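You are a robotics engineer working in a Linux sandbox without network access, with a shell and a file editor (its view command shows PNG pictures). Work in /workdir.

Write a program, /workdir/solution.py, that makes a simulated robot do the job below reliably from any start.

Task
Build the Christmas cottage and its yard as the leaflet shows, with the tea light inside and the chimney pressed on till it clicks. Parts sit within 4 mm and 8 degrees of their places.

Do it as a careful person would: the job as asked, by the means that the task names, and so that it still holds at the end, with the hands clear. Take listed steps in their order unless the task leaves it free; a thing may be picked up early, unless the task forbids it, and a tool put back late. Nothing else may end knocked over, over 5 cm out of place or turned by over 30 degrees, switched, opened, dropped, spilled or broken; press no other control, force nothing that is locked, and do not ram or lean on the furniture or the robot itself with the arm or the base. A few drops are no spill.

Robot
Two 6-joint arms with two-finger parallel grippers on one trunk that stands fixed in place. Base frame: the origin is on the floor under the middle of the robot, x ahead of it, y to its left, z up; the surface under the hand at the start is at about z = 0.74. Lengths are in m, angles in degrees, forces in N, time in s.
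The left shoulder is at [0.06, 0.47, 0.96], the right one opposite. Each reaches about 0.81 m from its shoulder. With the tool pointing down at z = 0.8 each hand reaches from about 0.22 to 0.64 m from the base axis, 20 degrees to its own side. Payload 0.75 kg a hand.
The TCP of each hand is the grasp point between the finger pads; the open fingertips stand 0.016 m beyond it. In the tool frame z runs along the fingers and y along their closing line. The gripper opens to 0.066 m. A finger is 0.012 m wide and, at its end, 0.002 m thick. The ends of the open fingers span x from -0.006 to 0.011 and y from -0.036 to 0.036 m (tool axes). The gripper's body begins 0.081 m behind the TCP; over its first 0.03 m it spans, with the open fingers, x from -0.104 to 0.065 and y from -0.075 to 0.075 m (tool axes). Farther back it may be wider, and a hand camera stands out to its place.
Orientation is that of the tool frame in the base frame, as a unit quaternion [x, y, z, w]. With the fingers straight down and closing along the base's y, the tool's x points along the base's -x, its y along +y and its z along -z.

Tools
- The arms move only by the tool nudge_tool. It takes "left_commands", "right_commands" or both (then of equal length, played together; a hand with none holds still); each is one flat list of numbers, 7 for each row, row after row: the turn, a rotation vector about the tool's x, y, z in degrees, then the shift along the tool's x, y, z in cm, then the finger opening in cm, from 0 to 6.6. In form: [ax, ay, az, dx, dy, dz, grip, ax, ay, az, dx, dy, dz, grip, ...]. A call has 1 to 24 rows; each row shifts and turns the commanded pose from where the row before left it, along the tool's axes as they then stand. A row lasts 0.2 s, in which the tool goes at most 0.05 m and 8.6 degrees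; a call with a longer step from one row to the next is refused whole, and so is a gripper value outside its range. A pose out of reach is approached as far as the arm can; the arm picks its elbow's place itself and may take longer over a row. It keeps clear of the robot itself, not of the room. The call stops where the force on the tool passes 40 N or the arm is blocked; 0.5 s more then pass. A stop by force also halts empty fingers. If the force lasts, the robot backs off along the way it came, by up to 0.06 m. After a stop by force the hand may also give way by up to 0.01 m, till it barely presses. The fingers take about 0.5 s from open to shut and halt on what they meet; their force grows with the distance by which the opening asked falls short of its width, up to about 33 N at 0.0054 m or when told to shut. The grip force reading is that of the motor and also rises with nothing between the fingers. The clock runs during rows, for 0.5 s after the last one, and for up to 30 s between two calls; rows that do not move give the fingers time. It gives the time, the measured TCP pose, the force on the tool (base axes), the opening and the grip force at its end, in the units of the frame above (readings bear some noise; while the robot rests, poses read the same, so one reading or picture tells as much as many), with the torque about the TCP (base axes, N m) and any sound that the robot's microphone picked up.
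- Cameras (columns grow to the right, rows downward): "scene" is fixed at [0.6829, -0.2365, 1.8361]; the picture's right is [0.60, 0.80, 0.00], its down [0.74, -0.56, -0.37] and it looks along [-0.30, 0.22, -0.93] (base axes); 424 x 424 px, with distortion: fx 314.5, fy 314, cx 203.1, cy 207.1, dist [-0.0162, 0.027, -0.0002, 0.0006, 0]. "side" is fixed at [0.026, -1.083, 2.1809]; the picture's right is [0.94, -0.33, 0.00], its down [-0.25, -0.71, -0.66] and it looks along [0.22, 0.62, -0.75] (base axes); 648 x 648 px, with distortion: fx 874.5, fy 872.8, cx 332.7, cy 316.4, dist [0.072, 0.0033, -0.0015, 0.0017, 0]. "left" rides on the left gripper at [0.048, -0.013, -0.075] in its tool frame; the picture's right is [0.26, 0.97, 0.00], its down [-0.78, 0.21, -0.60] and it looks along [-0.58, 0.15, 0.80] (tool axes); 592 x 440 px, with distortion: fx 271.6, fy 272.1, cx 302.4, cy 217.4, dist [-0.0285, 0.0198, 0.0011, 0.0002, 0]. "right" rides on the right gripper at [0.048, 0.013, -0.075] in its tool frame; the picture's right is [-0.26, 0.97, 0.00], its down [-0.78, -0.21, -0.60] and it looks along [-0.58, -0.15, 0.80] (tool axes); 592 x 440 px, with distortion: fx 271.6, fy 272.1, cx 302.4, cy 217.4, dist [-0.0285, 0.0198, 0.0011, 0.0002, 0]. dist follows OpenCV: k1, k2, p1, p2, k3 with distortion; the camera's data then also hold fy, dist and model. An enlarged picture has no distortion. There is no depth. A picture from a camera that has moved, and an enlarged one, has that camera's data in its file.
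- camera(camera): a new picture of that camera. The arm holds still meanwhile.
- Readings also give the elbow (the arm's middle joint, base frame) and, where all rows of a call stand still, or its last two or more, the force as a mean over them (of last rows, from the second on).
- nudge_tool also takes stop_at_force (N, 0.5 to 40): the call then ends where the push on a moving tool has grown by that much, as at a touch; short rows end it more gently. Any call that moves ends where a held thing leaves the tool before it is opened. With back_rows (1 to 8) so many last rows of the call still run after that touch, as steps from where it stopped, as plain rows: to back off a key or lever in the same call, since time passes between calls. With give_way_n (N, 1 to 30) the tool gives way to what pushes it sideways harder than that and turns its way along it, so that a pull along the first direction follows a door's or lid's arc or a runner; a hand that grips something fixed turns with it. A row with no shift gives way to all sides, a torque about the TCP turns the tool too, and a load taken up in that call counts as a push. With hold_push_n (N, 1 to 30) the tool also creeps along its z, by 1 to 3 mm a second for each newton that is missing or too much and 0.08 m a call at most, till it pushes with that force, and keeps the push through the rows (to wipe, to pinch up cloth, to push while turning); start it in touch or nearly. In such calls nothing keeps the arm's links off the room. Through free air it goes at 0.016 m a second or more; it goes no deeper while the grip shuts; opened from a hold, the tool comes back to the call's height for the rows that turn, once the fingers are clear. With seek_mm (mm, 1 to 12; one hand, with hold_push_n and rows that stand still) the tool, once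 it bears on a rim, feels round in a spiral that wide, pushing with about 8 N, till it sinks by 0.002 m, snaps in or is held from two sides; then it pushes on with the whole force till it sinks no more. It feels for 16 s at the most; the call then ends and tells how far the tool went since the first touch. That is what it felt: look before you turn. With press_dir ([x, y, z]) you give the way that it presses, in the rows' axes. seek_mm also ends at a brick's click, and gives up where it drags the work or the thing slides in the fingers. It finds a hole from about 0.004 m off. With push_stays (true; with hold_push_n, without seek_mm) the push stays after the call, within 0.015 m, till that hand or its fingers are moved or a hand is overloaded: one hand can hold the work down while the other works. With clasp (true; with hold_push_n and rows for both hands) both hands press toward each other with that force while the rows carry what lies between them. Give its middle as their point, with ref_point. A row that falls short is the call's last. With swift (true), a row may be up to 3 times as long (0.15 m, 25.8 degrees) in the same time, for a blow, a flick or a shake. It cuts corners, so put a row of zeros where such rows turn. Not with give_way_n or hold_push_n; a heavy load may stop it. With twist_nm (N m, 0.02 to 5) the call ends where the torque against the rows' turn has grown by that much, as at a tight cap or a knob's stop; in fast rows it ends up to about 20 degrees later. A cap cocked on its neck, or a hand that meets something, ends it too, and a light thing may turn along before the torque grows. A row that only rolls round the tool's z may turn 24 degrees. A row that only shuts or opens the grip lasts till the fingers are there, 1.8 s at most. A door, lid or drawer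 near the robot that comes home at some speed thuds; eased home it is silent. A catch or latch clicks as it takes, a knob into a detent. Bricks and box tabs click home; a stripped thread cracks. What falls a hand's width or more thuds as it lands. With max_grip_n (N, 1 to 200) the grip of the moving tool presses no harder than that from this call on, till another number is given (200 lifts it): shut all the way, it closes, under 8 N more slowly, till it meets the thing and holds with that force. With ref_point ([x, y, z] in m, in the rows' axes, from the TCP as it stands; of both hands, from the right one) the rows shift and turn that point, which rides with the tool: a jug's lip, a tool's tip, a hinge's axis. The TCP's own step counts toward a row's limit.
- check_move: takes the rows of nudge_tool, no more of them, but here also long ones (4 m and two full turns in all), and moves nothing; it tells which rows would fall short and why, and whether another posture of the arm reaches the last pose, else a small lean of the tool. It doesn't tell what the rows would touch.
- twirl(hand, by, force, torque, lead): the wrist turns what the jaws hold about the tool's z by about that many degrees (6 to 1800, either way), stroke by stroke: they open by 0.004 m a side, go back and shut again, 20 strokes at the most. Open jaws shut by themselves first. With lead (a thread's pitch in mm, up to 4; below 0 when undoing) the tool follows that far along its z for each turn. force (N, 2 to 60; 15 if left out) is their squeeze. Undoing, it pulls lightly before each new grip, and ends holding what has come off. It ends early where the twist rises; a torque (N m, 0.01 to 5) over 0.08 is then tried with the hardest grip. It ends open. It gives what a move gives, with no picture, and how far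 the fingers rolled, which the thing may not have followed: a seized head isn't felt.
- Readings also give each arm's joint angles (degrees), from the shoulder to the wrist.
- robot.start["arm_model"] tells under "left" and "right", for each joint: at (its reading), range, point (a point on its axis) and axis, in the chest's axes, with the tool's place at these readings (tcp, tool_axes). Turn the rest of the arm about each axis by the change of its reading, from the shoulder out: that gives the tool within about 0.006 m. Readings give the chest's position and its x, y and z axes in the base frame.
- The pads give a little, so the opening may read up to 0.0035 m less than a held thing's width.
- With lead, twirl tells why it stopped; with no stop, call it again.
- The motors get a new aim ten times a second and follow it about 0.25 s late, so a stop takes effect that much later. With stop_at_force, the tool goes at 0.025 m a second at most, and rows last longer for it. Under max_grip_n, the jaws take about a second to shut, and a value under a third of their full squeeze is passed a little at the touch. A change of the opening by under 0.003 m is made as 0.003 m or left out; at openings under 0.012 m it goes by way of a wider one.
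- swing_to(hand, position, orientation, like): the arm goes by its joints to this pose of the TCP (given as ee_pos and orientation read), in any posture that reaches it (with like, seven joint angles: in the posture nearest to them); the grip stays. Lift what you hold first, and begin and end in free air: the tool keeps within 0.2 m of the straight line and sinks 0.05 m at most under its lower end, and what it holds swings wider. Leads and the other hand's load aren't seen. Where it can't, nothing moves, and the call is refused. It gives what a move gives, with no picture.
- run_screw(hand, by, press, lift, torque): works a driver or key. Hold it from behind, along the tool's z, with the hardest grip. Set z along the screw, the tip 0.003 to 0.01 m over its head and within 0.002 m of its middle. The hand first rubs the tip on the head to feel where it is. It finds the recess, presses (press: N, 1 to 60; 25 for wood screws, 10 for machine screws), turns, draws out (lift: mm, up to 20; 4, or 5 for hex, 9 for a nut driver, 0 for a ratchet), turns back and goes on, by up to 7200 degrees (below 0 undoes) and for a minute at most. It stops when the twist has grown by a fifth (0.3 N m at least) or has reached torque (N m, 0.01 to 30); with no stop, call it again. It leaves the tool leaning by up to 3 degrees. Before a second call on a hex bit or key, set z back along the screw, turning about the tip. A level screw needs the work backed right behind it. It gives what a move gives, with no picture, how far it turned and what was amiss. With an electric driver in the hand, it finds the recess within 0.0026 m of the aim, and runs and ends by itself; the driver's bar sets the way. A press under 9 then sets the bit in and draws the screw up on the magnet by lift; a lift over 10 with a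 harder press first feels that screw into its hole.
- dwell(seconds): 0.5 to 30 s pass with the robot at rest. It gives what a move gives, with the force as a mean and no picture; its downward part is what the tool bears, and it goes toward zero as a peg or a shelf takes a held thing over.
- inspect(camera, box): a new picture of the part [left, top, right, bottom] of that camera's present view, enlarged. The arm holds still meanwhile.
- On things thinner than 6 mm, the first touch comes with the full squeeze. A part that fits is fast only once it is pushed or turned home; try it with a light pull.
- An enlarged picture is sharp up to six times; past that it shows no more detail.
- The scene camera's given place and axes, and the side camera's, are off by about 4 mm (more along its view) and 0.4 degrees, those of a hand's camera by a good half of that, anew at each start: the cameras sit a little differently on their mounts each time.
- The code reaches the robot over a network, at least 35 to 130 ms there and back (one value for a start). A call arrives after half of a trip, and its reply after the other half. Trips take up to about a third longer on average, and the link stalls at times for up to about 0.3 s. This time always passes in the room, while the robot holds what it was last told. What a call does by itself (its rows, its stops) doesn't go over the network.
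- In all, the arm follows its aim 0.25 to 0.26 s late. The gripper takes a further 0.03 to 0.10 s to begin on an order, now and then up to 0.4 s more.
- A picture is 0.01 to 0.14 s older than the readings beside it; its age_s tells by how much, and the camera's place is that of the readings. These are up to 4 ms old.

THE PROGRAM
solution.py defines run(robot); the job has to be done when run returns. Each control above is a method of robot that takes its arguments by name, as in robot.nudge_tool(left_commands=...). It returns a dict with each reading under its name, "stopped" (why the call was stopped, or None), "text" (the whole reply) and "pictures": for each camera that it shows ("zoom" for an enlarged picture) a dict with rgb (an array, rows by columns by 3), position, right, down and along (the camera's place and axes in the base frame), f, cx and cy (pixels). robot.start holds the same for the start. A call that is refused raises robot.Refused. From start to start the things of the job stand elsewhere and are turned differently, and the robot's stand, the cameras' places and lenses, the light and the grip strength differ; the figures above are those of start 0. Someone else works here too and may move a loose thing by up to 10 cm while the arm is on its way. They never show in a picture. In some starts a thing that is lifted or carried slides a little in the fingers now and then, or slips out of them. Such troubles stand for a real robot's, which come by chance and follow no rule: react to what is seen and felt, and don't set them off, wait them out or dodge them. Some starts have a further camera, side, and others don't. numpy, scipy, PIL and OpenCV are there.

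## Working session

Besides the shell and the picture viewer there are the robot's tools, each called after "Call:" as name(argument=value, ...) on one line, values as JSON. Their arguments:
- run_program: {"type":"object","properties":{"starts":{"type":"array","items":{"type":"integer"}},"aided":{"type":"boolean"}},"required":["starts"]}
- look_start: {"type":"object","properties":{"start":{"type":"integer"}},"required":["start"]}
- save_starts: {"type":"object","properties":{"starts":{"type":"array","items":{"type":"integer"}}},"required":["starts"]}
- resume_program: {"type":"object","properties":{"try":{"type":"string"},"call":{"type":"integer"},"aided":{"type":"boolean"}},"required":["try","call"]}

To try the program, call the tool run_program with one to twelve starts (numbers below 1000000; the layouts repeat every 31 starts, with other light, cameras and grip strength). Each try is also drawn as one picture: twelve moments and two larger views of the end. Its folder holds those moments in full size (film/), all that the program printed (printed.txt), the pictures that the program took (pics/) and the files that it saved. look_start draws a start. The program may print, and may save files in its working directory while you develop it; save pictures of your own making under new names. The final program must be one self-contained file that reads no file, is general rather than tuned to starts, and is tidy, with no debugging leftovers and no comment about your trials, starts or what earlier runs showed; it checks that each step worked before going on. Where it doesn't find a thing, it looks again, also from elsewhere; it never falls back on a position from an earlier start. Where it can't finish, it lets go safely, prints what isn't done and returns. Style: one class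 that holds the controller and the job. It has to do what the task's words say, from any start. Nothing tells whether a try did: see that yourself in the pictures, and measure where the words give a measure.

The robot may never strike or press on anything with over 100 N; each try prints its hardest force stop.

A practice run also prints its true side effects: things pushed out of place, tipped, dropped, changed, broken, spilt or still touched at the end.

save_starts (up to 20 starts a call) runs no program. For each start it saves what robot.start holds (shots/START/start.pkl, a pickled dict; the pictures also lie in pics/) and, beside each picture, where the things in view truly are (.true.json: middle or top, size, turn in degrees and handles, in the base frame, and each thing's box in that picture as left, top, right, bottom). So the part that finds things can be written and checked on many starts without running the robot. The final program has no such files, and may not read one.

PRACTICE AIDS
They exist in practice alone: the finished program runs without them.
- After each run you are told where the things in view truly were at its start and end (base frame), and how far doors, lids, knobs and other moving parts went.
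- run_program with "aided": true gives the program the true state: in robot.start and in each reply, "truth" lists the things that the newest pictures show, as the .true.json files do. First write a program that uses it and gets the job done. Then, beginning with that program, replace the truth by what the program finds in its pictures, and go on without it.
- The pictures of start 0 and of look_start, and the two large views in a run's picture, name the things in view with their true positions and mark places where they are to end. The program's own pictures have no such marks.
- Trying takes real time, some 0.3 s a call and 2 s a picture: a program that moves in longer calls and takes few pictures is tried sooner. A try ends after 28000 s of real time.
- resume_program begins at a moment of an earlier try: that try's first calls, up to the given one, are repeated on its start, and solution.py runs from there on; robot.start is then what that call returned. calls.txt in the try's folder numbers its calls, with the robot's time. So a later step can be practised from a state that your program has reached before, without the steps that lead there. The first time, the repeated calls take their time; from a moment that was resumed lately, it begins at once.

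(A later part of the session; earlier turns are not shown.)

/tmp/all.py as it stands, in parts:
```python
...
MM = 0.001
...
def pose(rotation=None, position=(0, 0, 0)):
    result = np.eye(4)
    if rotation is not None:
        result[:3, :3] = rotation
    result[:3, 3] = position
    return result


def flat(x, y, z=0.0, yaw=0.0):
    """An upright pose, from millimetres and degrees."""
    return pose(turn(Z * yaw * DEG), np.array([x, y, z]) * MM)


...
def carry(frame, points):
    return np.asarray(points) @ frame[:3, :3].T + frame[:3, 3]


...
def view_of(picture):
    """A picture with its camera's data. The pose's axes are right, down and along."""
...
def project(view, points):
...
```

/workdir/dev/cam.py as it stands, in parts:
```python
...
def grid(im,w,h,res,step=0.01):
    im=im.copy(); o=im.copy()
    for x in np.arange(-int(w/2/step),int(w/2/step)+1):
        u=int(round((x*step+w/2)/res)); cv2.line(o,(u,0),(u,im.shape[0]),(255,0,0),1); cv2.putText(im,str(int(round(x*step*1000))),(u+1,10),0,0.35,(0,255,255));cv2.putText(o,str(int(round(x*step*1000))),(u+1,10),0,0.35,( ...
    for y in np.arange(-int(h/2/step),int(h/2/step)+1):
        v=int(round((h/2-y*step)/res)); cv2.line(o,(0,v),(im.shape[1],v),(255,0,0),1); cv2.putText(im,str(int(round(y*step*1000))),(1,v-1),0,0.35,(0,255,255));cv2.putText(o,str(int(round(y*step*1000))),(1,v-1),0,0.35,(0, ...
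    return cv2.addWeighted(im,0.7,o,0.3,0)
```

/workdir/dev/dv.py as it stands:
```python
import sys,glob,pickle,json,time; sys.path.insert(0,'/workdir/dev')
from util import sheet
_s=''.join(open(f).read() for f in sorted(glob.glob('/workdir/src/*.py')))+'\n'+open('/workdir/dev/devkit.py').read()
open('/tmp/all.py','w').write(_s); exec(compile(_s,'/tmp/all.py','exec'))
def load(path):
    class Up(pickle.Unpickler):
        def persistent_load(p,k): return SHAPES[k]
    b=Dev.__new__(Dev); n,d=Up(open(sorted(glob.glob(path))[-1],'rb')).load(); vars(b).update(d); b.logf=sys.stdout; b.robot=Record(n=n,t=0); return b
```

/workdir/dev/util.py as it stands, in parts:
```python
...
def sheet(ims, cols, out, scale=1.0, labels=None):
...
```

View /workdir/v/leaf.png

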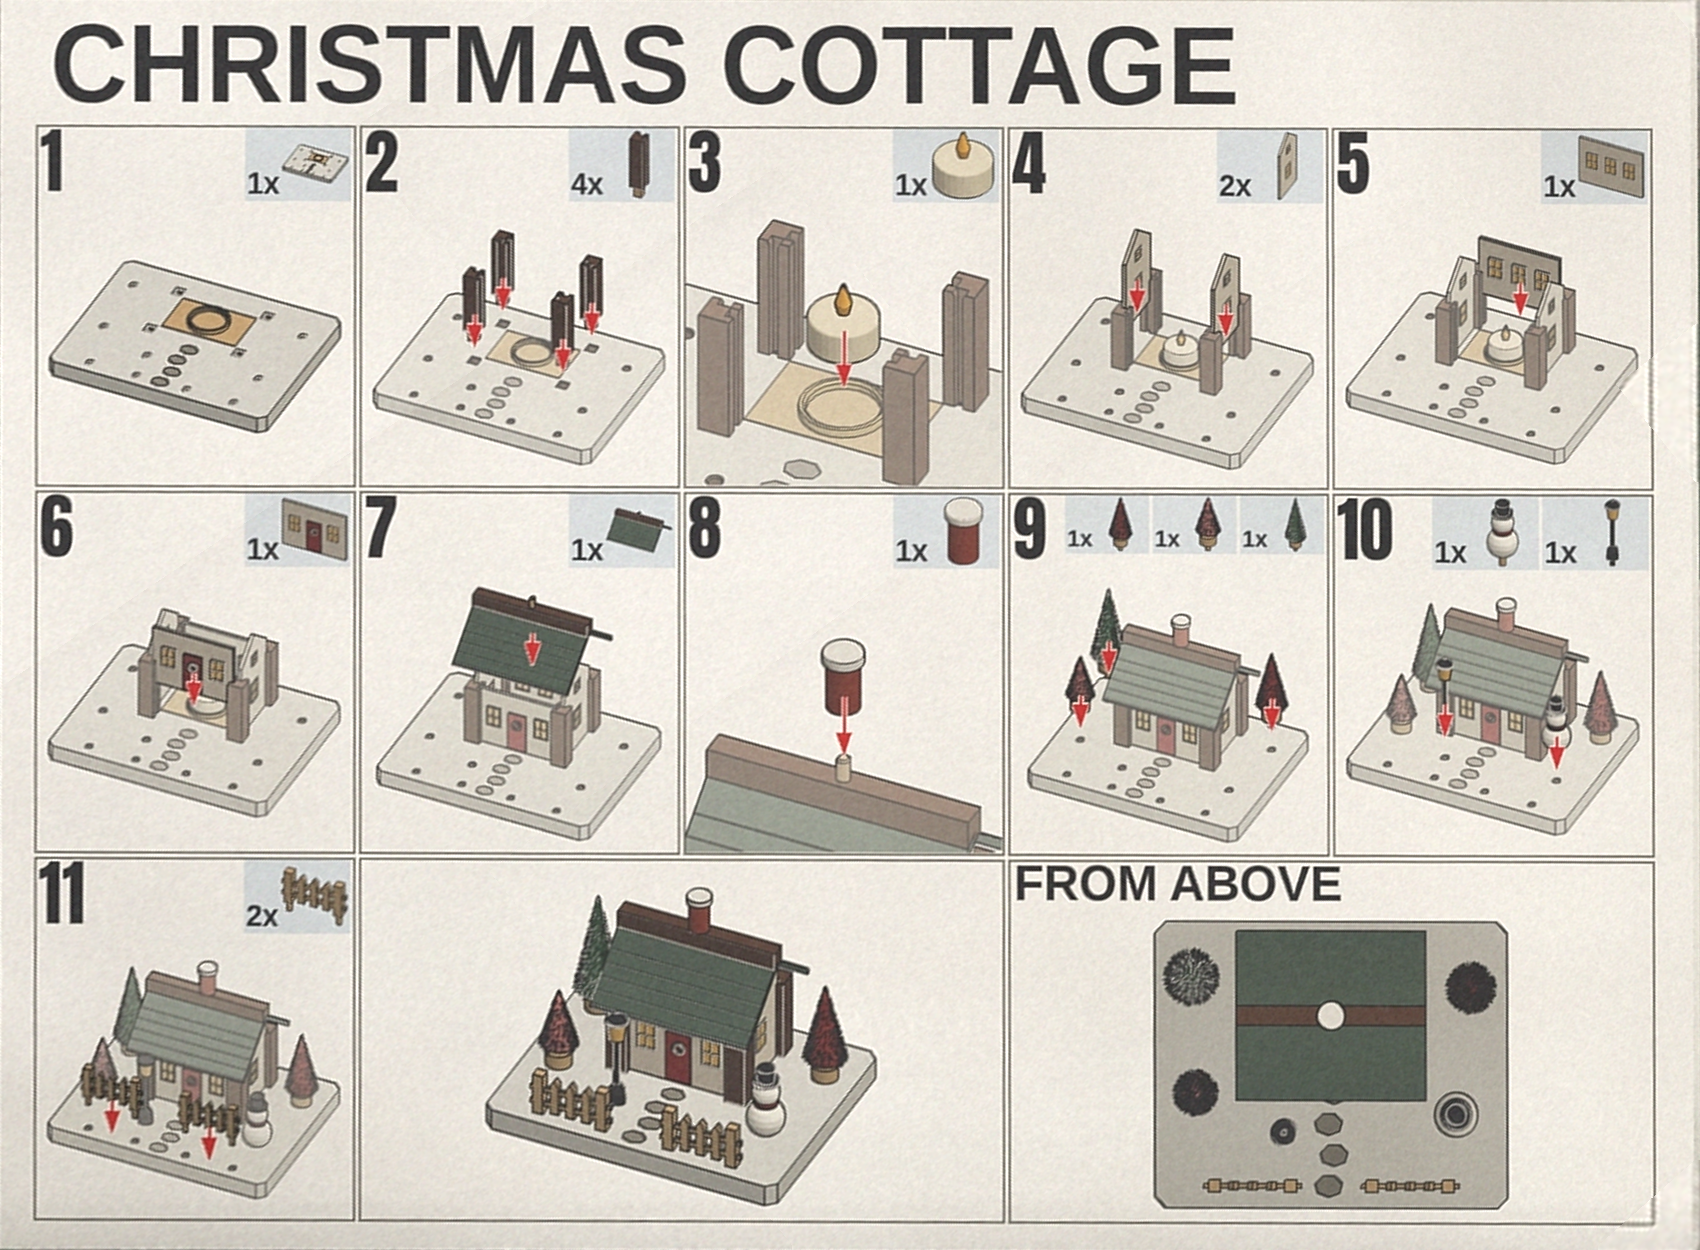

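```bash
cd /workdir && grep -v "see#" runs/013_start0/log.txt; cat dev/util.py dev/cam.py dev/lay.py; ls start0/pics shots/0 shots/0/pics; cat shots/0/pics/*scene*.true.json | head -c 5000
```

```text
[12 12s] post 4 2
[16 19s] door wall 1
[19 23s] window wall 1
[19 23s] gable 1 0
[19 23s] gable 2 0
[29 40s] roof 3
[34 51s] fence 1 1
[41 63s] fence 2 2
[49 82s] snowman 2
[57 98s] lamp 2
[64 110s] green tree 2
[70 118s] pink tree 2
[77 128s] red tree 2
[80 133s] tea light 1
[86 141s] chimney 2
import numpy as np, cv2, json, pickle, glob, os
def sheet(ims, cols, out, scale=1.0, labels=None):
    ims=[cv2.resize(i,None,fx=scale,fy=scale,interpolation=cv2.INTER_AREA if scale<1 else cv2.INTER_CUBIC) if scale!=1 else i for i in ims]
    h=max(i.shape[0] for i in ims); w=max(i.shape[1] for i in ims)
    rows=(len(ims)+cols-1)//cols
    S=np.zeros((rows*h,cols*w,3),np.uint8)
    for k,i in enumerate(ims):
        r,c=divmod(k,cols); S[r*h:r*h+i.shape[0],c*w:c*w+i.shape[1]]=i
        if labels: cv2.putText(S,str(labels[k]),(c*w+4,r*h+16),0,0.55,(0,255,255),2)
    cv2.imwrite(out,S)
import numpy as np, cv2
from kin import *
def campose(p): 
    R=np.array([p['right'],p['down'],p['along']]).T; u,_,v=np.linalg.svd(R); return pose(u@v,p['position'])
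def proj(p,X,C=None):
    C=campose(p) if C is None else C
    c=(np.asarray(X,float)-C[:3,3])@C[:3,:3]; x=c[...,0]/c[...,2]; y=c[...,1]/c[...,2]
    if 'dist' in p:
        k1,k2,p1,p2,k3=p['dist']; r=x*x+y*y; g=1+r*(k1+r*(k2+r*k3))
        x,y=x*g+2*p1*x*y+p2*(r+2*x*x),y*g+p1*(r+2*y*y)+2*p2*x*y
    return np.stack([p['cx']+p['f']*x,p['cy']+p.get('fy',p['f'])*y],-1)
def ortho(p,T,w,h,res,C=None):
    "picture of plane z=0 of frame T, x right, y up"
    xs=np.arange(-w/2,w/2,res); ys=-np.arange(-h/2,h/2,res)
    X=np.stack([*np.meshgrid(xs,ys),np.zeros((len(ys),len(xs)))],-1)@T[:3,:3].T+T[:3,3]
    m=proj(p,X,C).astype(np.float32)
    return cv2.remap(np.ascontiguousarray(p['rgb'][...,::-1]),m[...,0],m[...,1],cv2.INTER_CUBIC)
def grid(im,w,h,res,step=0.01):
    im=im.copy(); o=im.copy()
    for x in np.arange(-int(w/2/step),int(w/2/step)+1):
        u=int(round((x*step+w/2)/res)); cv2.line(o,(u,0),(u,im.shape[0]),(255,0,0),1); cv2.putText(im,str(int(round(x*step*1000))),(u+1,10),0,0.35,(0,255,255));cv2.putText(o,str(int(round(x*step*1000))),(u+1,10),0,0.35,(0,255,255))
    for y in np.arange(-int(h/2/step),int(h/2/step)+1):
        v=int(round((h/2-y*step)/res)); cv2.line(o,(0,v),(im.shape[1],v),(255,0,0),1); cv2.putText(im,str(int(round(y*step*1000))),(1,v-1),0,0.35,(0,255,255));cv2.putText(o,str(int(round(y*step*1000))),(1,v-1),0,0.35,(0,255,255))
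    return cv2.addWeighted(im,0.7,o,0.3,0)
from dv import *
def truth(s):
    d={}
    for f in glob.glob(f'/workdir/shots/{s}/pics/*.true.json'):
        for t in json.load(open(f))['things']: d[(t['name'],tuple(t['centre']))]=t
    return list(d.values())
if __name__=='__main__':
  ims=[]
  for s in range(16):
    im=np.full((330,620,3),255,np.uint8); P=lambda p:(int(310-p[1]*450),int(330-(p[0]-0.15)*450))
    def rect(F,w,h,c): cv2.polylines(im,[np.int32([P(q) for q in carry(F,np.array([[-w,-h,0],[w,-h,0],[w,h,0],[-w,h,0]])/2)])],True,c,1,cv2.LINE_AA)
    for h in SIDE:
        for r,c in((0.6,(200,200,200)),(0.7,(230,230,230))): cv2.circle(im,P(shoulder(h)),int(r*450),c,1)
    for t in truth(s):
        F=pose(turn(Z*t['yaw']*DEG),t['centre']); n=t['name']
        if 'base' in n: rect(F,.26,.204,(200,0,0)); rect(F@flat(0,35),.124,.092,(200,0,0)); cv2.line(im,P(F[:3,3]),P((F@flat(0,-100))[:3,3]),(200,0,0))
        elif 'tree' in n or 'tea' in n:
            c=(0,150,0) if 'green' in n else (200,150,255) if 'pink' in n else (0,0,200) if 'red' in n else (0,180,220)
            cv2.circle(im,P(F[:3,3]),8,c,-1 if t['tilt']<5 else 2); cv2.putText(im,'%d/%d'%(t['tilt'],t['foot_top_z'][0]*1000-740),(P(F[:3,3])[0]+9,P(F[:3,3])[1]+4),0,0.35,c)
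        else: rect(F,*t['size'][:2],(0,0,0))
        if 'door' in n: rect(F@flat(65,50),.27,.28,(80,120,160))
    f=sorted([t for t in truth(s) if 'fence' in t['name']],key=lambda t:t['centre'][0])
    if f: rect(pose(turn(Z*f[0]['yaw']*DEG),f[0]['centre'])@flat(-75,105),.27,.28,(80,120,160))
    ims.append(im)
  sheet(ims,3,'v/a.png',labels=range(16))
shots/0:
pics
start.pkl

shots/0/pics:
000_left.json
000_left.png
000_left.true.json
000_right.json
000_right.png
000_right.true.json
000_scene.json
000_scene.png
000_scene.true.json
000_side.json
000_side.png
000_side.true.json

start0/pics:
000_left.json
000_left.png
000_right.json
000_right.png
000_scene.json
000_scene.png
000_side.json
000_side.png
{"time_s": 0.0, "things": [{"name": "snowy yard base", "centre": [0.517, 0.042, 0.752], "size": [0.26, 0.204, 0.025], "yaw": 83.0, "tilt": 0, "foot_top_z": [0.74, 0.765], "box": [190, 203, 281, 285]}, {"name": "grooved corner post", "centre": [0.345, 0.439, 0.785], "size": [0.018, 0.018, 0.085], "yaw": -78.0, "tilt": 0, "foot_top_z": [0.743, 0.828], "box": [282, 138, 293, 153]}, {"name": "grooved corner post", "centre": [0.359, 0.375, 0.785], "size": [0.018, 0.018, 0.085], "yaw": -78.0, "tilt": 0, "foot_top_z": [0.743, 0.828], "box": [272, 149, 283, 164]}, {"name": "grooved corner post", "centre": [0.372, 0.31, 0.785], "size": [0.018, 0.018, 0.085], "yaw": -78.0, "tilt": 0, "foot_top_z": [0.743, 0.828], "box": [262, 161, 272, 175]}, {"name": "grooved corner post", "centre": [0.386, 0.246, 0.785], "size": [0.018, 0.018, 0.085], "yaw": -78.0, "tilt": 0, "foot_top_z": [0.743, 0.828], "box": [252, 173, 261, 187]}, {"name": "door wall", "centre": [0.411, 0.417, 0.793], "size": [0.096, 0.007, 0.07], "yaw": -78.0, "tilt": 0, "foot_top_z": [0.758, 0.828], "box": [286, 147, 305, 173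]}, {"name": "window wall", "centre": [0.438, 0.29, 0.793], "size": [0.096, 0.004, 0.07], "yaw": -78.0, "tilt": 0, "foot_top_z": [0.758, 0.828], "box": [265, 170, 285, 196]}, {"name": "gable wall", "centre": [0.466, 0.449, 0.812], "size": [0.064, 0.004, 0.108], "yaw": -78.0, "tilt": 0, "foot_top_z": [0.758, 0.866], "box": [304, 154, 321, 176]}, {"name": "gable wall", "centre": [0.539, 0.465, 0.812], "size": [0.064, 0.004, 0.108], "yaw": -78.0, "tilt": 0, "foot_top_z": [0.758, 0.866], "box": [320, 166, 338, 188]}, {"name": "battery tea light", "centre": [0.337, -0.191, 0.776], "size": [0.038, 0.038, 0.036], "yaw": 23.0, "tilt": 0, "foot_top_z": [0.758, 0.794], "box": [147, 234, 158, 246]}, {"name": "cottage roof", "centre": [0.572, 0.305, 0.794], "size": [0.14, 0.121, 0.072], "yaw": 96.0, "tilt": 0, "foot_top_z": [0.758, 0.83], "box": [276, 189, 326, 235]}, {"name": "picket fence", "centre": [0.353, -0.359, 0.77], "size": [0.072, 0.009, 0.048], "yaw": -94.0, "tilt": 0, "foot_top_z": [0.746, 0.794], "box": [102, 264, 123, 279]}, {"name": "picket fence", "centre": [0.408, -0.362, 0.77], "size": [0.072, 0.009, 0.048], "yaw": -94.0, "tilt": 0, "foot_top_z": [0.746, 0.794], "box": [110, 279, 131, 293]}, {"name": "green brush tree", "centre": [0.564, -0.208, 0.804], "size": [0.042, 0.042, 0.117], "yaw": -94.0, "tilt": 0, "foot_top_z": [0.746, 0.863], "box": [179, 290, 191, 302]}, {"name": "pink brush tree", "centre": [0.621, -0.221, 0.78], "size": [0.034, 0.034, 0.08], "yaw": 84.0, "tilt": 0, "foot_top_z": [0.74, 0.82], "box": [188, 308, 198, 318]}, {"name": "red brush tree", "centre": [0.328, -0.433, 0.788], "size": [0.038, 0.038, 0.097], "yaw": 95.0, "tilt": 0, "foot_top_z": [0.74, 0.837], "box": [83, 274, 95, 285]}]}
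```

```bash
cd /workdir && cat > dev/cu.py <<'E'
from dv import *
O=pickle.load(open('/workdir/runs/013_start0/o.pkl','rb'))
if __name__=='__main__':
    ims=[np.clip(v[1].rgb[...,::-1],0,255).astype(np.uint8) for n,p,v in O]
    L=['%d %s'%(i,o[0]) for i,o in enumerate(O)]
    sheet(ims[:9],3,'v/a.png',labels=L[:9]); sheet(ims[9:],4,'v/b.png',0.8,labels=L[9:])
    print(len(O))
E
python dev/cu.py
```

```text
23
```

View /workdir/v/a.png

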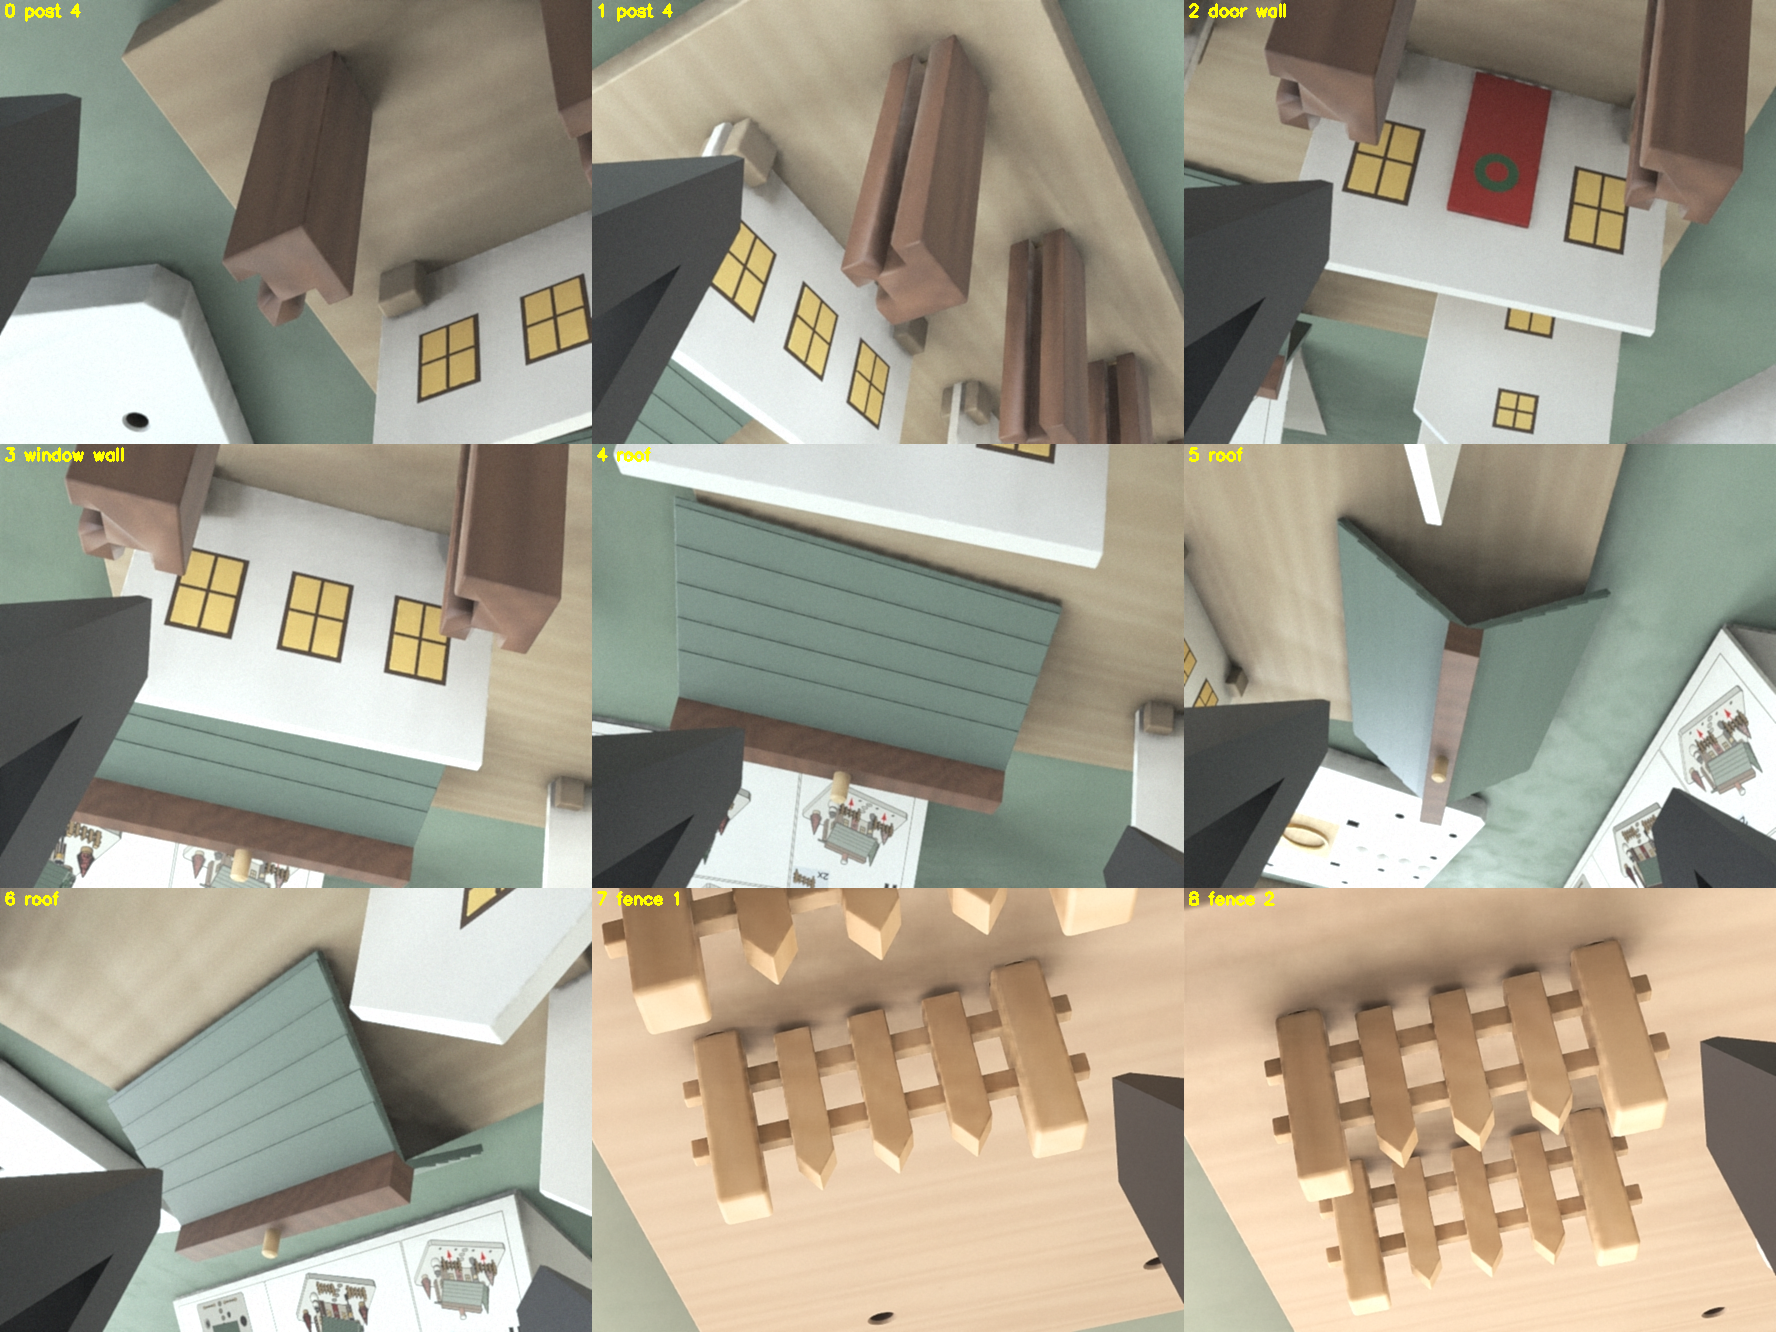

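View /workdir/v/b.png

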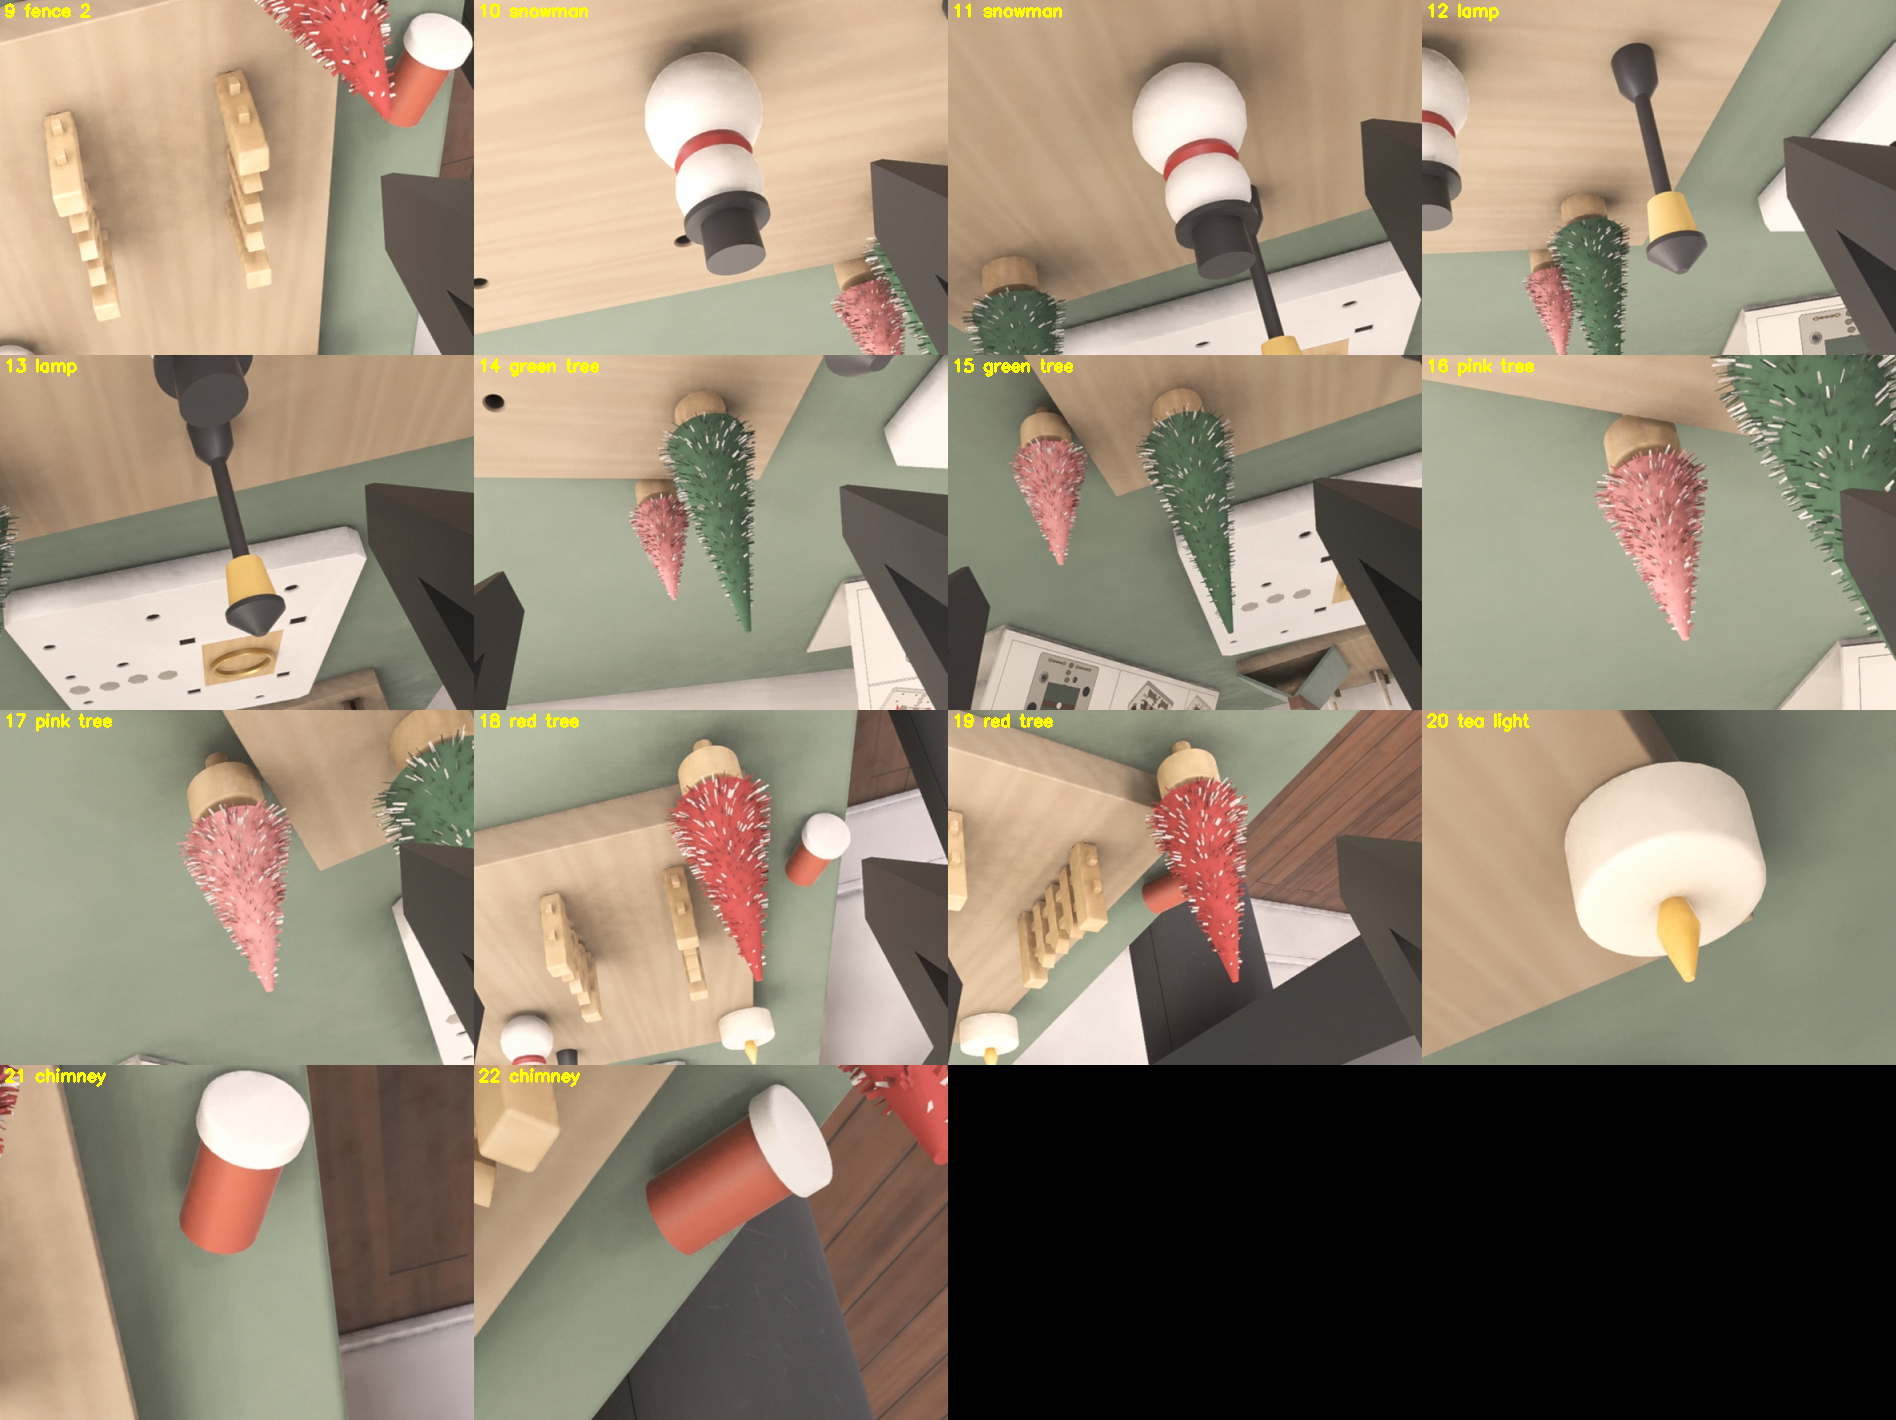

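```bash
cd /workdir && cat >> dev/cu.py <<'E'
from cam import grid
def orthov(view,T,w,h,res):
    xs=np.arange(-w/2,w/2,res); ys=-np.arange(-h/2,h/2,res)
    P=carry(T,np.stack([*np.meshgrid(xs,ys),np.zeros((len(ys),len(xs)))],-1))
    m=project(view,P).astype(np.float32)
    return cv2.remap(np.clip(view.rgb[...,::-1],0,255).astype(np.uint8),m[...,0],m[...,1],cv2.INTER_CUBIC)
XZ=pose(np.array([[1,0,0],[0,0,-1],[0,1,0.]]))
def face(i,y,zc,w,h,res,F=None,yaw=0,step=0.01,x=0):
    n,p,v=O[i]; p=p if F is None else F
    return grid(orthov(v[1],p@flat(0,0,0,yaw)@flat(x,y,zc)@XZ,w*MM,h*MM,res*MM),w*MM,h*MM,res*MM,step)
E
cat > /tmp/t.py <<'E'
import sys; sys.path.insert(0,'/workdir/dev')
from cu import *
n,p,v=O[0]
top=lambda i,z:grid(orthov(O[i][2][1],O[i][1]@flat(0,0,z),.03,.03,.00007),.03,.03,.00007,.002)
ims=[top(0,70),top(1,70),face(1,-9,40,30,90,.2,yaw=90,step=.005)]
ims2=[face(2,-2,40,120,90,.2),face(3,-2,40,120,90,.2),face(7,-3,20,90,60,.15,step=.005),face(5,-70,40,140,90,.2,yaw=90),face(5,-70,40,140,90,.2,yaw=-90)]
sheet(ims+ims2[:3],3,'v/a.png'); sheet(ims2[3:],2,'v/b.png')
E
python /tmp/t.py
```

```text
(no output)
```

View /workdir/v/a.png

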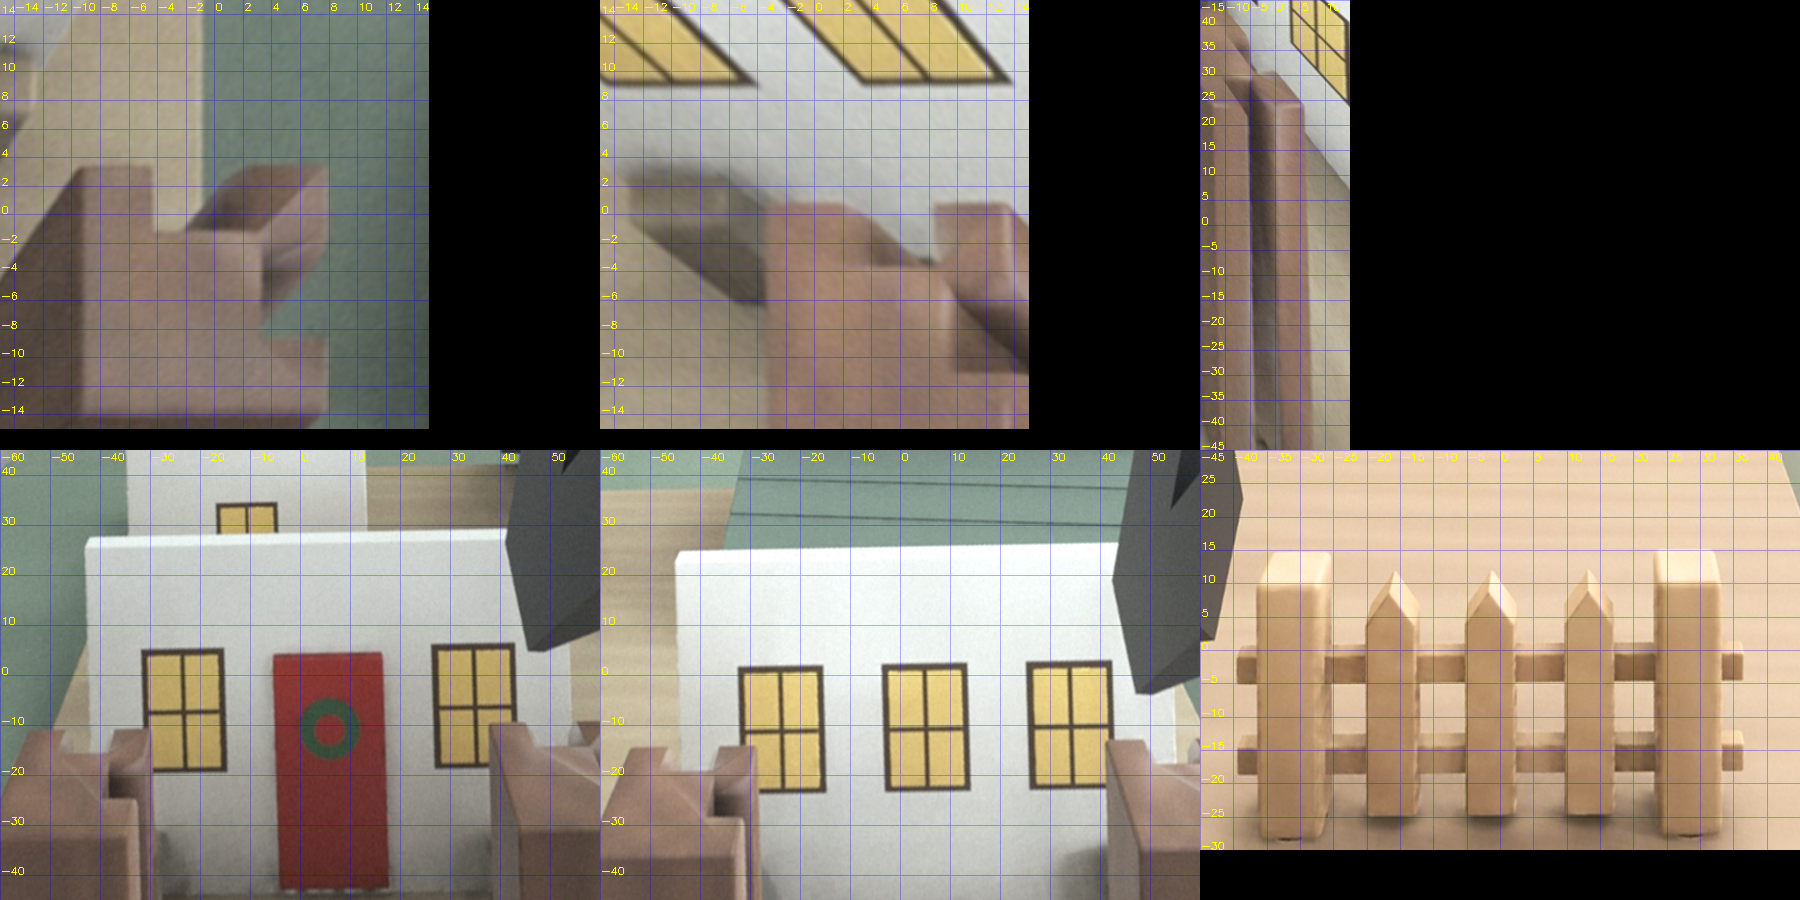

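View /workdir/v/b.png

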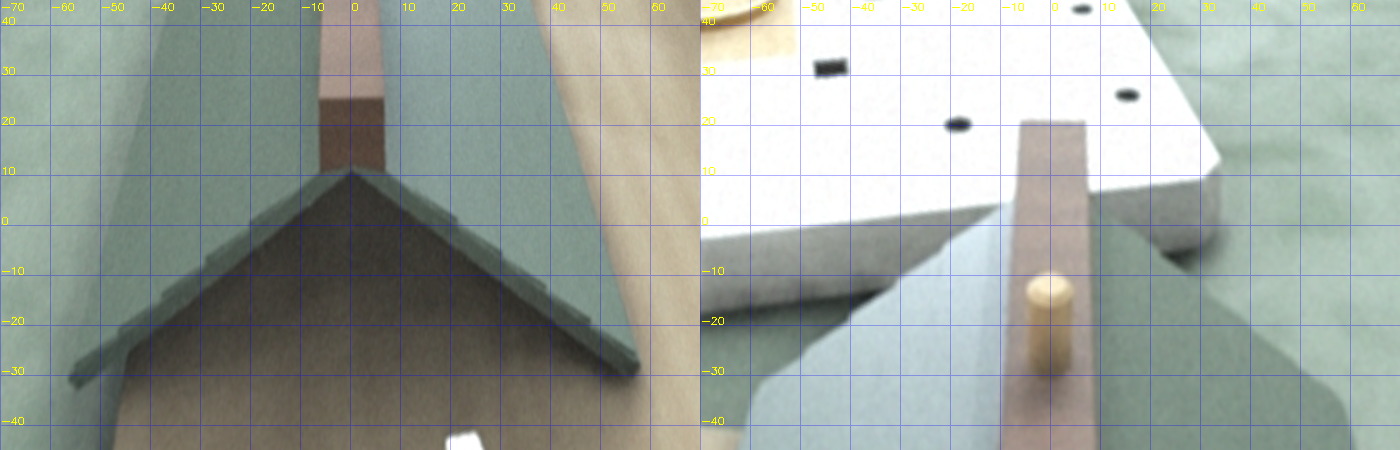

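```bash
cd /workdir && cut -c1-170 runs/013_start0/log.txt | head -48
```

```text
[1 0s]   see#0 l fingertips OK 0.97/123 sur 1.8 [-1.9  -0.54  3.7   0.11 -0.07 -0.13] sd [0.12 0.11 0.56 0.2  0.2  0.15]
[3 2s]   see#1 l rack OK 0.73/73 sur 1.2 [-9.99 11.39 -5.   -0.01  1.16  3.18] sd [2.15 1.7  4.3  0.81 0.7  0.34]
[4 2s]   see#2 r fingertips OK 0.98/123 sur 2.3 [ 1.94  0.19  4.41 -0.17 -0.13  0.27] sd [0.13 0.11 0.57 0.2  0.2  0.15]
[6 4s]   see#3 r board OK 0.98/118 sur 1.2 [ 6.83  4.3  -0.38  0.01  0.02  1.22] sd [0.92 0.46 1.5  0.51 0.33 0.23]
[8 7s]   see#4 l rack OK 0.98/65 sur 1.9 [5.86 3.47 3.72 0.16 0.15 0.3 ] sd [1.18 1.65 2.95 0.67 0.56 0.24]
[8 7s]   see#5 l base OK 0.98/88 sur 1.1 [ 2.49 -0.78 -2.52  0.07  0.37  0.73] sd [2.21 1.8  1.78 0.33 0.39 0.5 ]
[11 12s]   see#6 l rack NO 0.57/14 sur 0.9 [-1.25 -0.78 -3.43 -0.29  0.23 -0.  ] sd [2.21 2.64 1.64 0.48 0.53 0.49]
[11 12s]   see#7 l base NO 1.00/25 sur 1.2 [ 0.71 -3.88 -0.57 -0.23 -0.24  0.09] sd [2.23 0.77 3.41 0.58 0.56 0.45]
[12 12s] post 4 2
[15 19s]   see#8 l rack NO 0.70/37 sur 1.9 [-1.9  -9.07 -1.84 -0.83 -0.06 -0.85] sd [2.47 1.67 1.55 0.5  0.36 0.5 ]
[16 19s] door wall 1
[18 23s]   see#9 l rack NO 0.48/73 sur 2.1 [-1.79 -8.46 -6.62 -0.99  0.15 -0.83] sd [1.87 1.26 0.8  0.42 0.26 0.53]
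[18 23s]   see#10 l base NO 1.00/30 sur 1.6 [-1.59 -7.68  2.52 -0.64 -0.2  -0.38] sd [2.38 1.01 1.86 0.51 0.46 0.47]
[19 23s] window wall 1
[19 23s] gable 1 0
[19 23s] gable 2 0
[21 25s]   see#11 l rack NO 0.79/14 sur 1.6 [-4.51 -4.43 -5.62 -0.6   0.7  -0.66] sd [2.4  3.95 1.9  0.58 0.47 0.66]
[21 25s]   see#12 l base NO 0.94/34 sur 2.2 [ -5.14 -10.66   4.1   -1.08  -0.06  -0.91] sd [2.93 1.68 2.13 0.48 0.42 0.58]
[25 35s]   see#13 l rack NO 0.86/22 sur 0.6 [-1.3   0.5  -2.61  0.18  0.14  0.1 ] sd [1.21 4.32 1.85 0.58 0.51 0.54]
[25 35s]   see#14 l board NO 0.52/33 sur 1.2 [-2.7  -3.56 12.61 -0.66  0.27 -0.07] sd [9.23 4.79 2.3  0.38 0.62 1.04]
[25 35s]   see#15 l base OK 0.88/94 sur 1.2 [ 5.91 -1.43 -4.03  0.08  0.19  0.62] sd [0.86 3.42 1.5  0.32 0.47 0.43]
[28 40s]   see#16 l rack OK 0.63/43 sur 1.1 [-0.02 -3.07  1.17 -0.42  0.26 -0.08] sd [2.13 1.95 1.74 0.42 0.38 0.49]
[28 40s]   see#17 l base OK 0.96/47 sur 1.1 [ 1.44 -1.85  0.29 -0.13 -0.04  0.03] sd [0.91 2.09 1.49 0.33 0.35 0.47]
[29 40s] roof 3
[33 51s]   see#18 r board OK 0.91/101 sur 1.8 [ 1.77  2.06 -0.74  0.33  0.52  0.28] sd [1.02 0.63 1.05 0.42 0.31 0.22]
[34 51s] fence 1 1
[36 54s]   see#19 r board OK 0.93/119 sur 3.9 [ 3.54  0.91  1.41 -0.39  0.58 -0.15] sd [1.13 0.56 0.79 0.29 0.24 0.23]
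[40 63s]   see#20 r rack NO 0.46/28 sur 0.5 [-2.33 -0.73 -3.95 -0.24  0.13  0.12] sd [3.55 3.87 2.72 0.31 0.66 0.48]
[40 63s]   see#21 r board OK 0.89/145 sur 2.8 [-5.22 -3.   -0.29 -0.73 -0.73  0.62] sd [0.59 0.7  0.76 0.21 0.31 0.23]
[40 63s]   see#22 r base OK 0.93/109 sur 1.7 [ 3.42  0.83  1.96  0.18 -0.18 -0.39] sd [0.98 2.02 0.85 0.16 0.28 0.51]
[41 63s] fence 2 2
[44 73s]   see#23 r board OK 0.84/100 sur 1.8 [-3.75  1.77 -1.85  0.3   0.37 -0.11] sd [1.27 0.67 0.5  0.28 0.23 0.31]
[44 73s]   see#24 r base NO 0.95/19 sur 1.8 [-0.64  2.51  1.63  0.18 -0.09  0.27] sd [2.69 1.62 1.63 0.28 0.25 0.57]
[48 82s]   see#25 r rack NO 0.43/14 sur 0.3 [ 0.24 -0.2  -1.3  -0.09  0.07 -0.04] sd [6.83 2.94 2.53 0.27 0.48 0.66]
[48 82s]   see#26 r board OK 0.92/87 sur 0.8 [-1.32 -0.7  -0.07 -0.03  0.02 -0.08] sd [0.76 0.79 0.53 0.22 0.3  0.31]
[48 82s]   see#27 r base OK 0.90/125 sur 1.1 [-1.84  0.94 -0.07 -0.06 -0.22  0.23] sd [0.86 1.67 0.63 0.15 0.25 0.42]
[49 82s] snowman 2
[52 90s]   see#28 r board OK 0.98/87 sur 0.9 [-1.69 -0.07  0.04  0.12 -0.02  0.04] sd [1.18 0.58 0.61 0.24 0.26 0.28]
[52 90s]   see#29 r base OK 0.79/77 sur 1.5 [-0.83  2.27  0.32  0.02 -0.04  0.33] sd [1.27 1.16 1.03 0.19 0.25 0.44]
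[56 98s]   see#30 r rack NO 0.00/16 sur 0.0 [ 0.   -0.   -0.01 -0.    0.   -0.  ] sd [5.76 2.49 5.18 0.43 0.44 0.6 ]
[56 98s]   see#31 r board OK 0.99/95 sur 1.6 [-1.31 -0.66 -0.74  0.04 -0.37  0.26] sd [0.65 0.71 0.64 0.27 0.22 0.28]
[56 98s]   see#32 r base OK 0.97/193 sur 1.2 [-0.3   0.46 -0.37 -0.19 -0.14 -0.14] sd [0.47 1.01 0.5  0.14 0.2  0.31]
[57 98s] lamp 2
[60 104s]   see#33 r board OK 0.97/80 sur 0.8 [-1.24  0.26  0.32  0.15 -0.01 -0.01] sd [1.12 0.8  1.12 0.24 0.31 0.28]
[60 104s]   see#34 r base OK 0.93/70 sur 1.2 [-1.99  0.03 -0.18 -0.02 -0.08  0.31] sd [1.16 0.92 0.94 0.19 0.29 0.32]
[63 110s]   see#35 r rack NO 0.00/9 sur 0.0 [ 0.  0.  0.  0. -0. -0.] sd [5.47 2.42 4.97 0.4  0.41 0.57]
[63 110s]   see#36 r board OK 1.00/74 sur 1.3 [-1.13 -0.05 -0.91  0.1  -0.28  0.1 ] sd [0.6  1.31 1.31 0.32 0.26 0.27]
[63 110s]   see#37 r base OK 0.96/79 sur 0.5 [ 0.2   0.02 -0.11 -0.07 -0.05 -0.15] sd [0.71 1.32 0.75 0.18 0.25 0.29]
```

```bash
cd /workdir
cat > /tmp/t.py <<'E'
import sys; sys.path.insert(0,'/workdir/dev')
from cu import *
ims=[]
for s in range(16):
    st=pickle.load(open(f'/workdir/shots/{s}/start.pkl','rb')); v=view_of(st['pictures']['scene'])
    print(s,np.round(v.pose[:3,3],2),v.size,np.round(v.focal[0]),list(st['pictures']))
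    ims.append(orthov(v,flat(600,0,745,-90),1.5,0.9,0.0033))
sheet(ims,4,'v/a.png',labels=range(16))
E
python /tmp/t.py
```

```text
0 [ 0.68 -0.24  1.84] [424 424] 314.0 ['scene', 'right', 'left', 'side']
1 [-0.13  0.01  1.5 ] [424 424] 226.0 ['scene', 'right', 'left', 'side']
2 [ 0.46 -0.18  2.22] [424 424] 471.0 ['scene', 'right', 'left', 'side']
3 [ 0.25 -0.23  1.83] [424 424] 394.0 ['scene', 'right', 'left', 'side']
4 [ 0.15 -0.19  1.91] [424 424] 361.0 ['scene', 'right', 'left', 'side']
5 [0.59 0.07 1.85] [424 424] 309.0 ['scene', 'right', 'left', 'side']
6 [0.55 0.21 2.24] [424 424] 478.0 ['scene', 'right', 'left', 'side']
7 [ 0.65 -0.22  1.81] [424 424] 324.0 ['scene', 'right', 'left', 'side']
8 [0.73 0.35 2.23] [424 424] 484.0 ['scene', 'right', 'left', 'side']
9 [0.03 0.01 2.27] [424 424] 450.0 ['scene', 'right', 'left', 'side']
10 [ 0.51 -0.04  1.91] [424 424] 317.0 ['scene', 'right', 'left', 'side']
11 [0.28 0.05 1.97] [424 424] 352.0 ['scene', 'right', 'left', 'side']
12 [ 0.41 -0.1   1.9 ] [424 424] 309.0 ['scene', 'right', 'left', 'side']
13 [0.62 0.12 1.9 ] [424 424] 350.0 ['scene', 'right', 'left', 'side']
14 [ 0.6  -0.35  1.8 ] [424 424] 328.0 ['scene', 'right', 'left', 'side']
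15 [0.57 0.23 1.85] [424 424] 360.0 ['scene', 'right', 'left', 'side']
```

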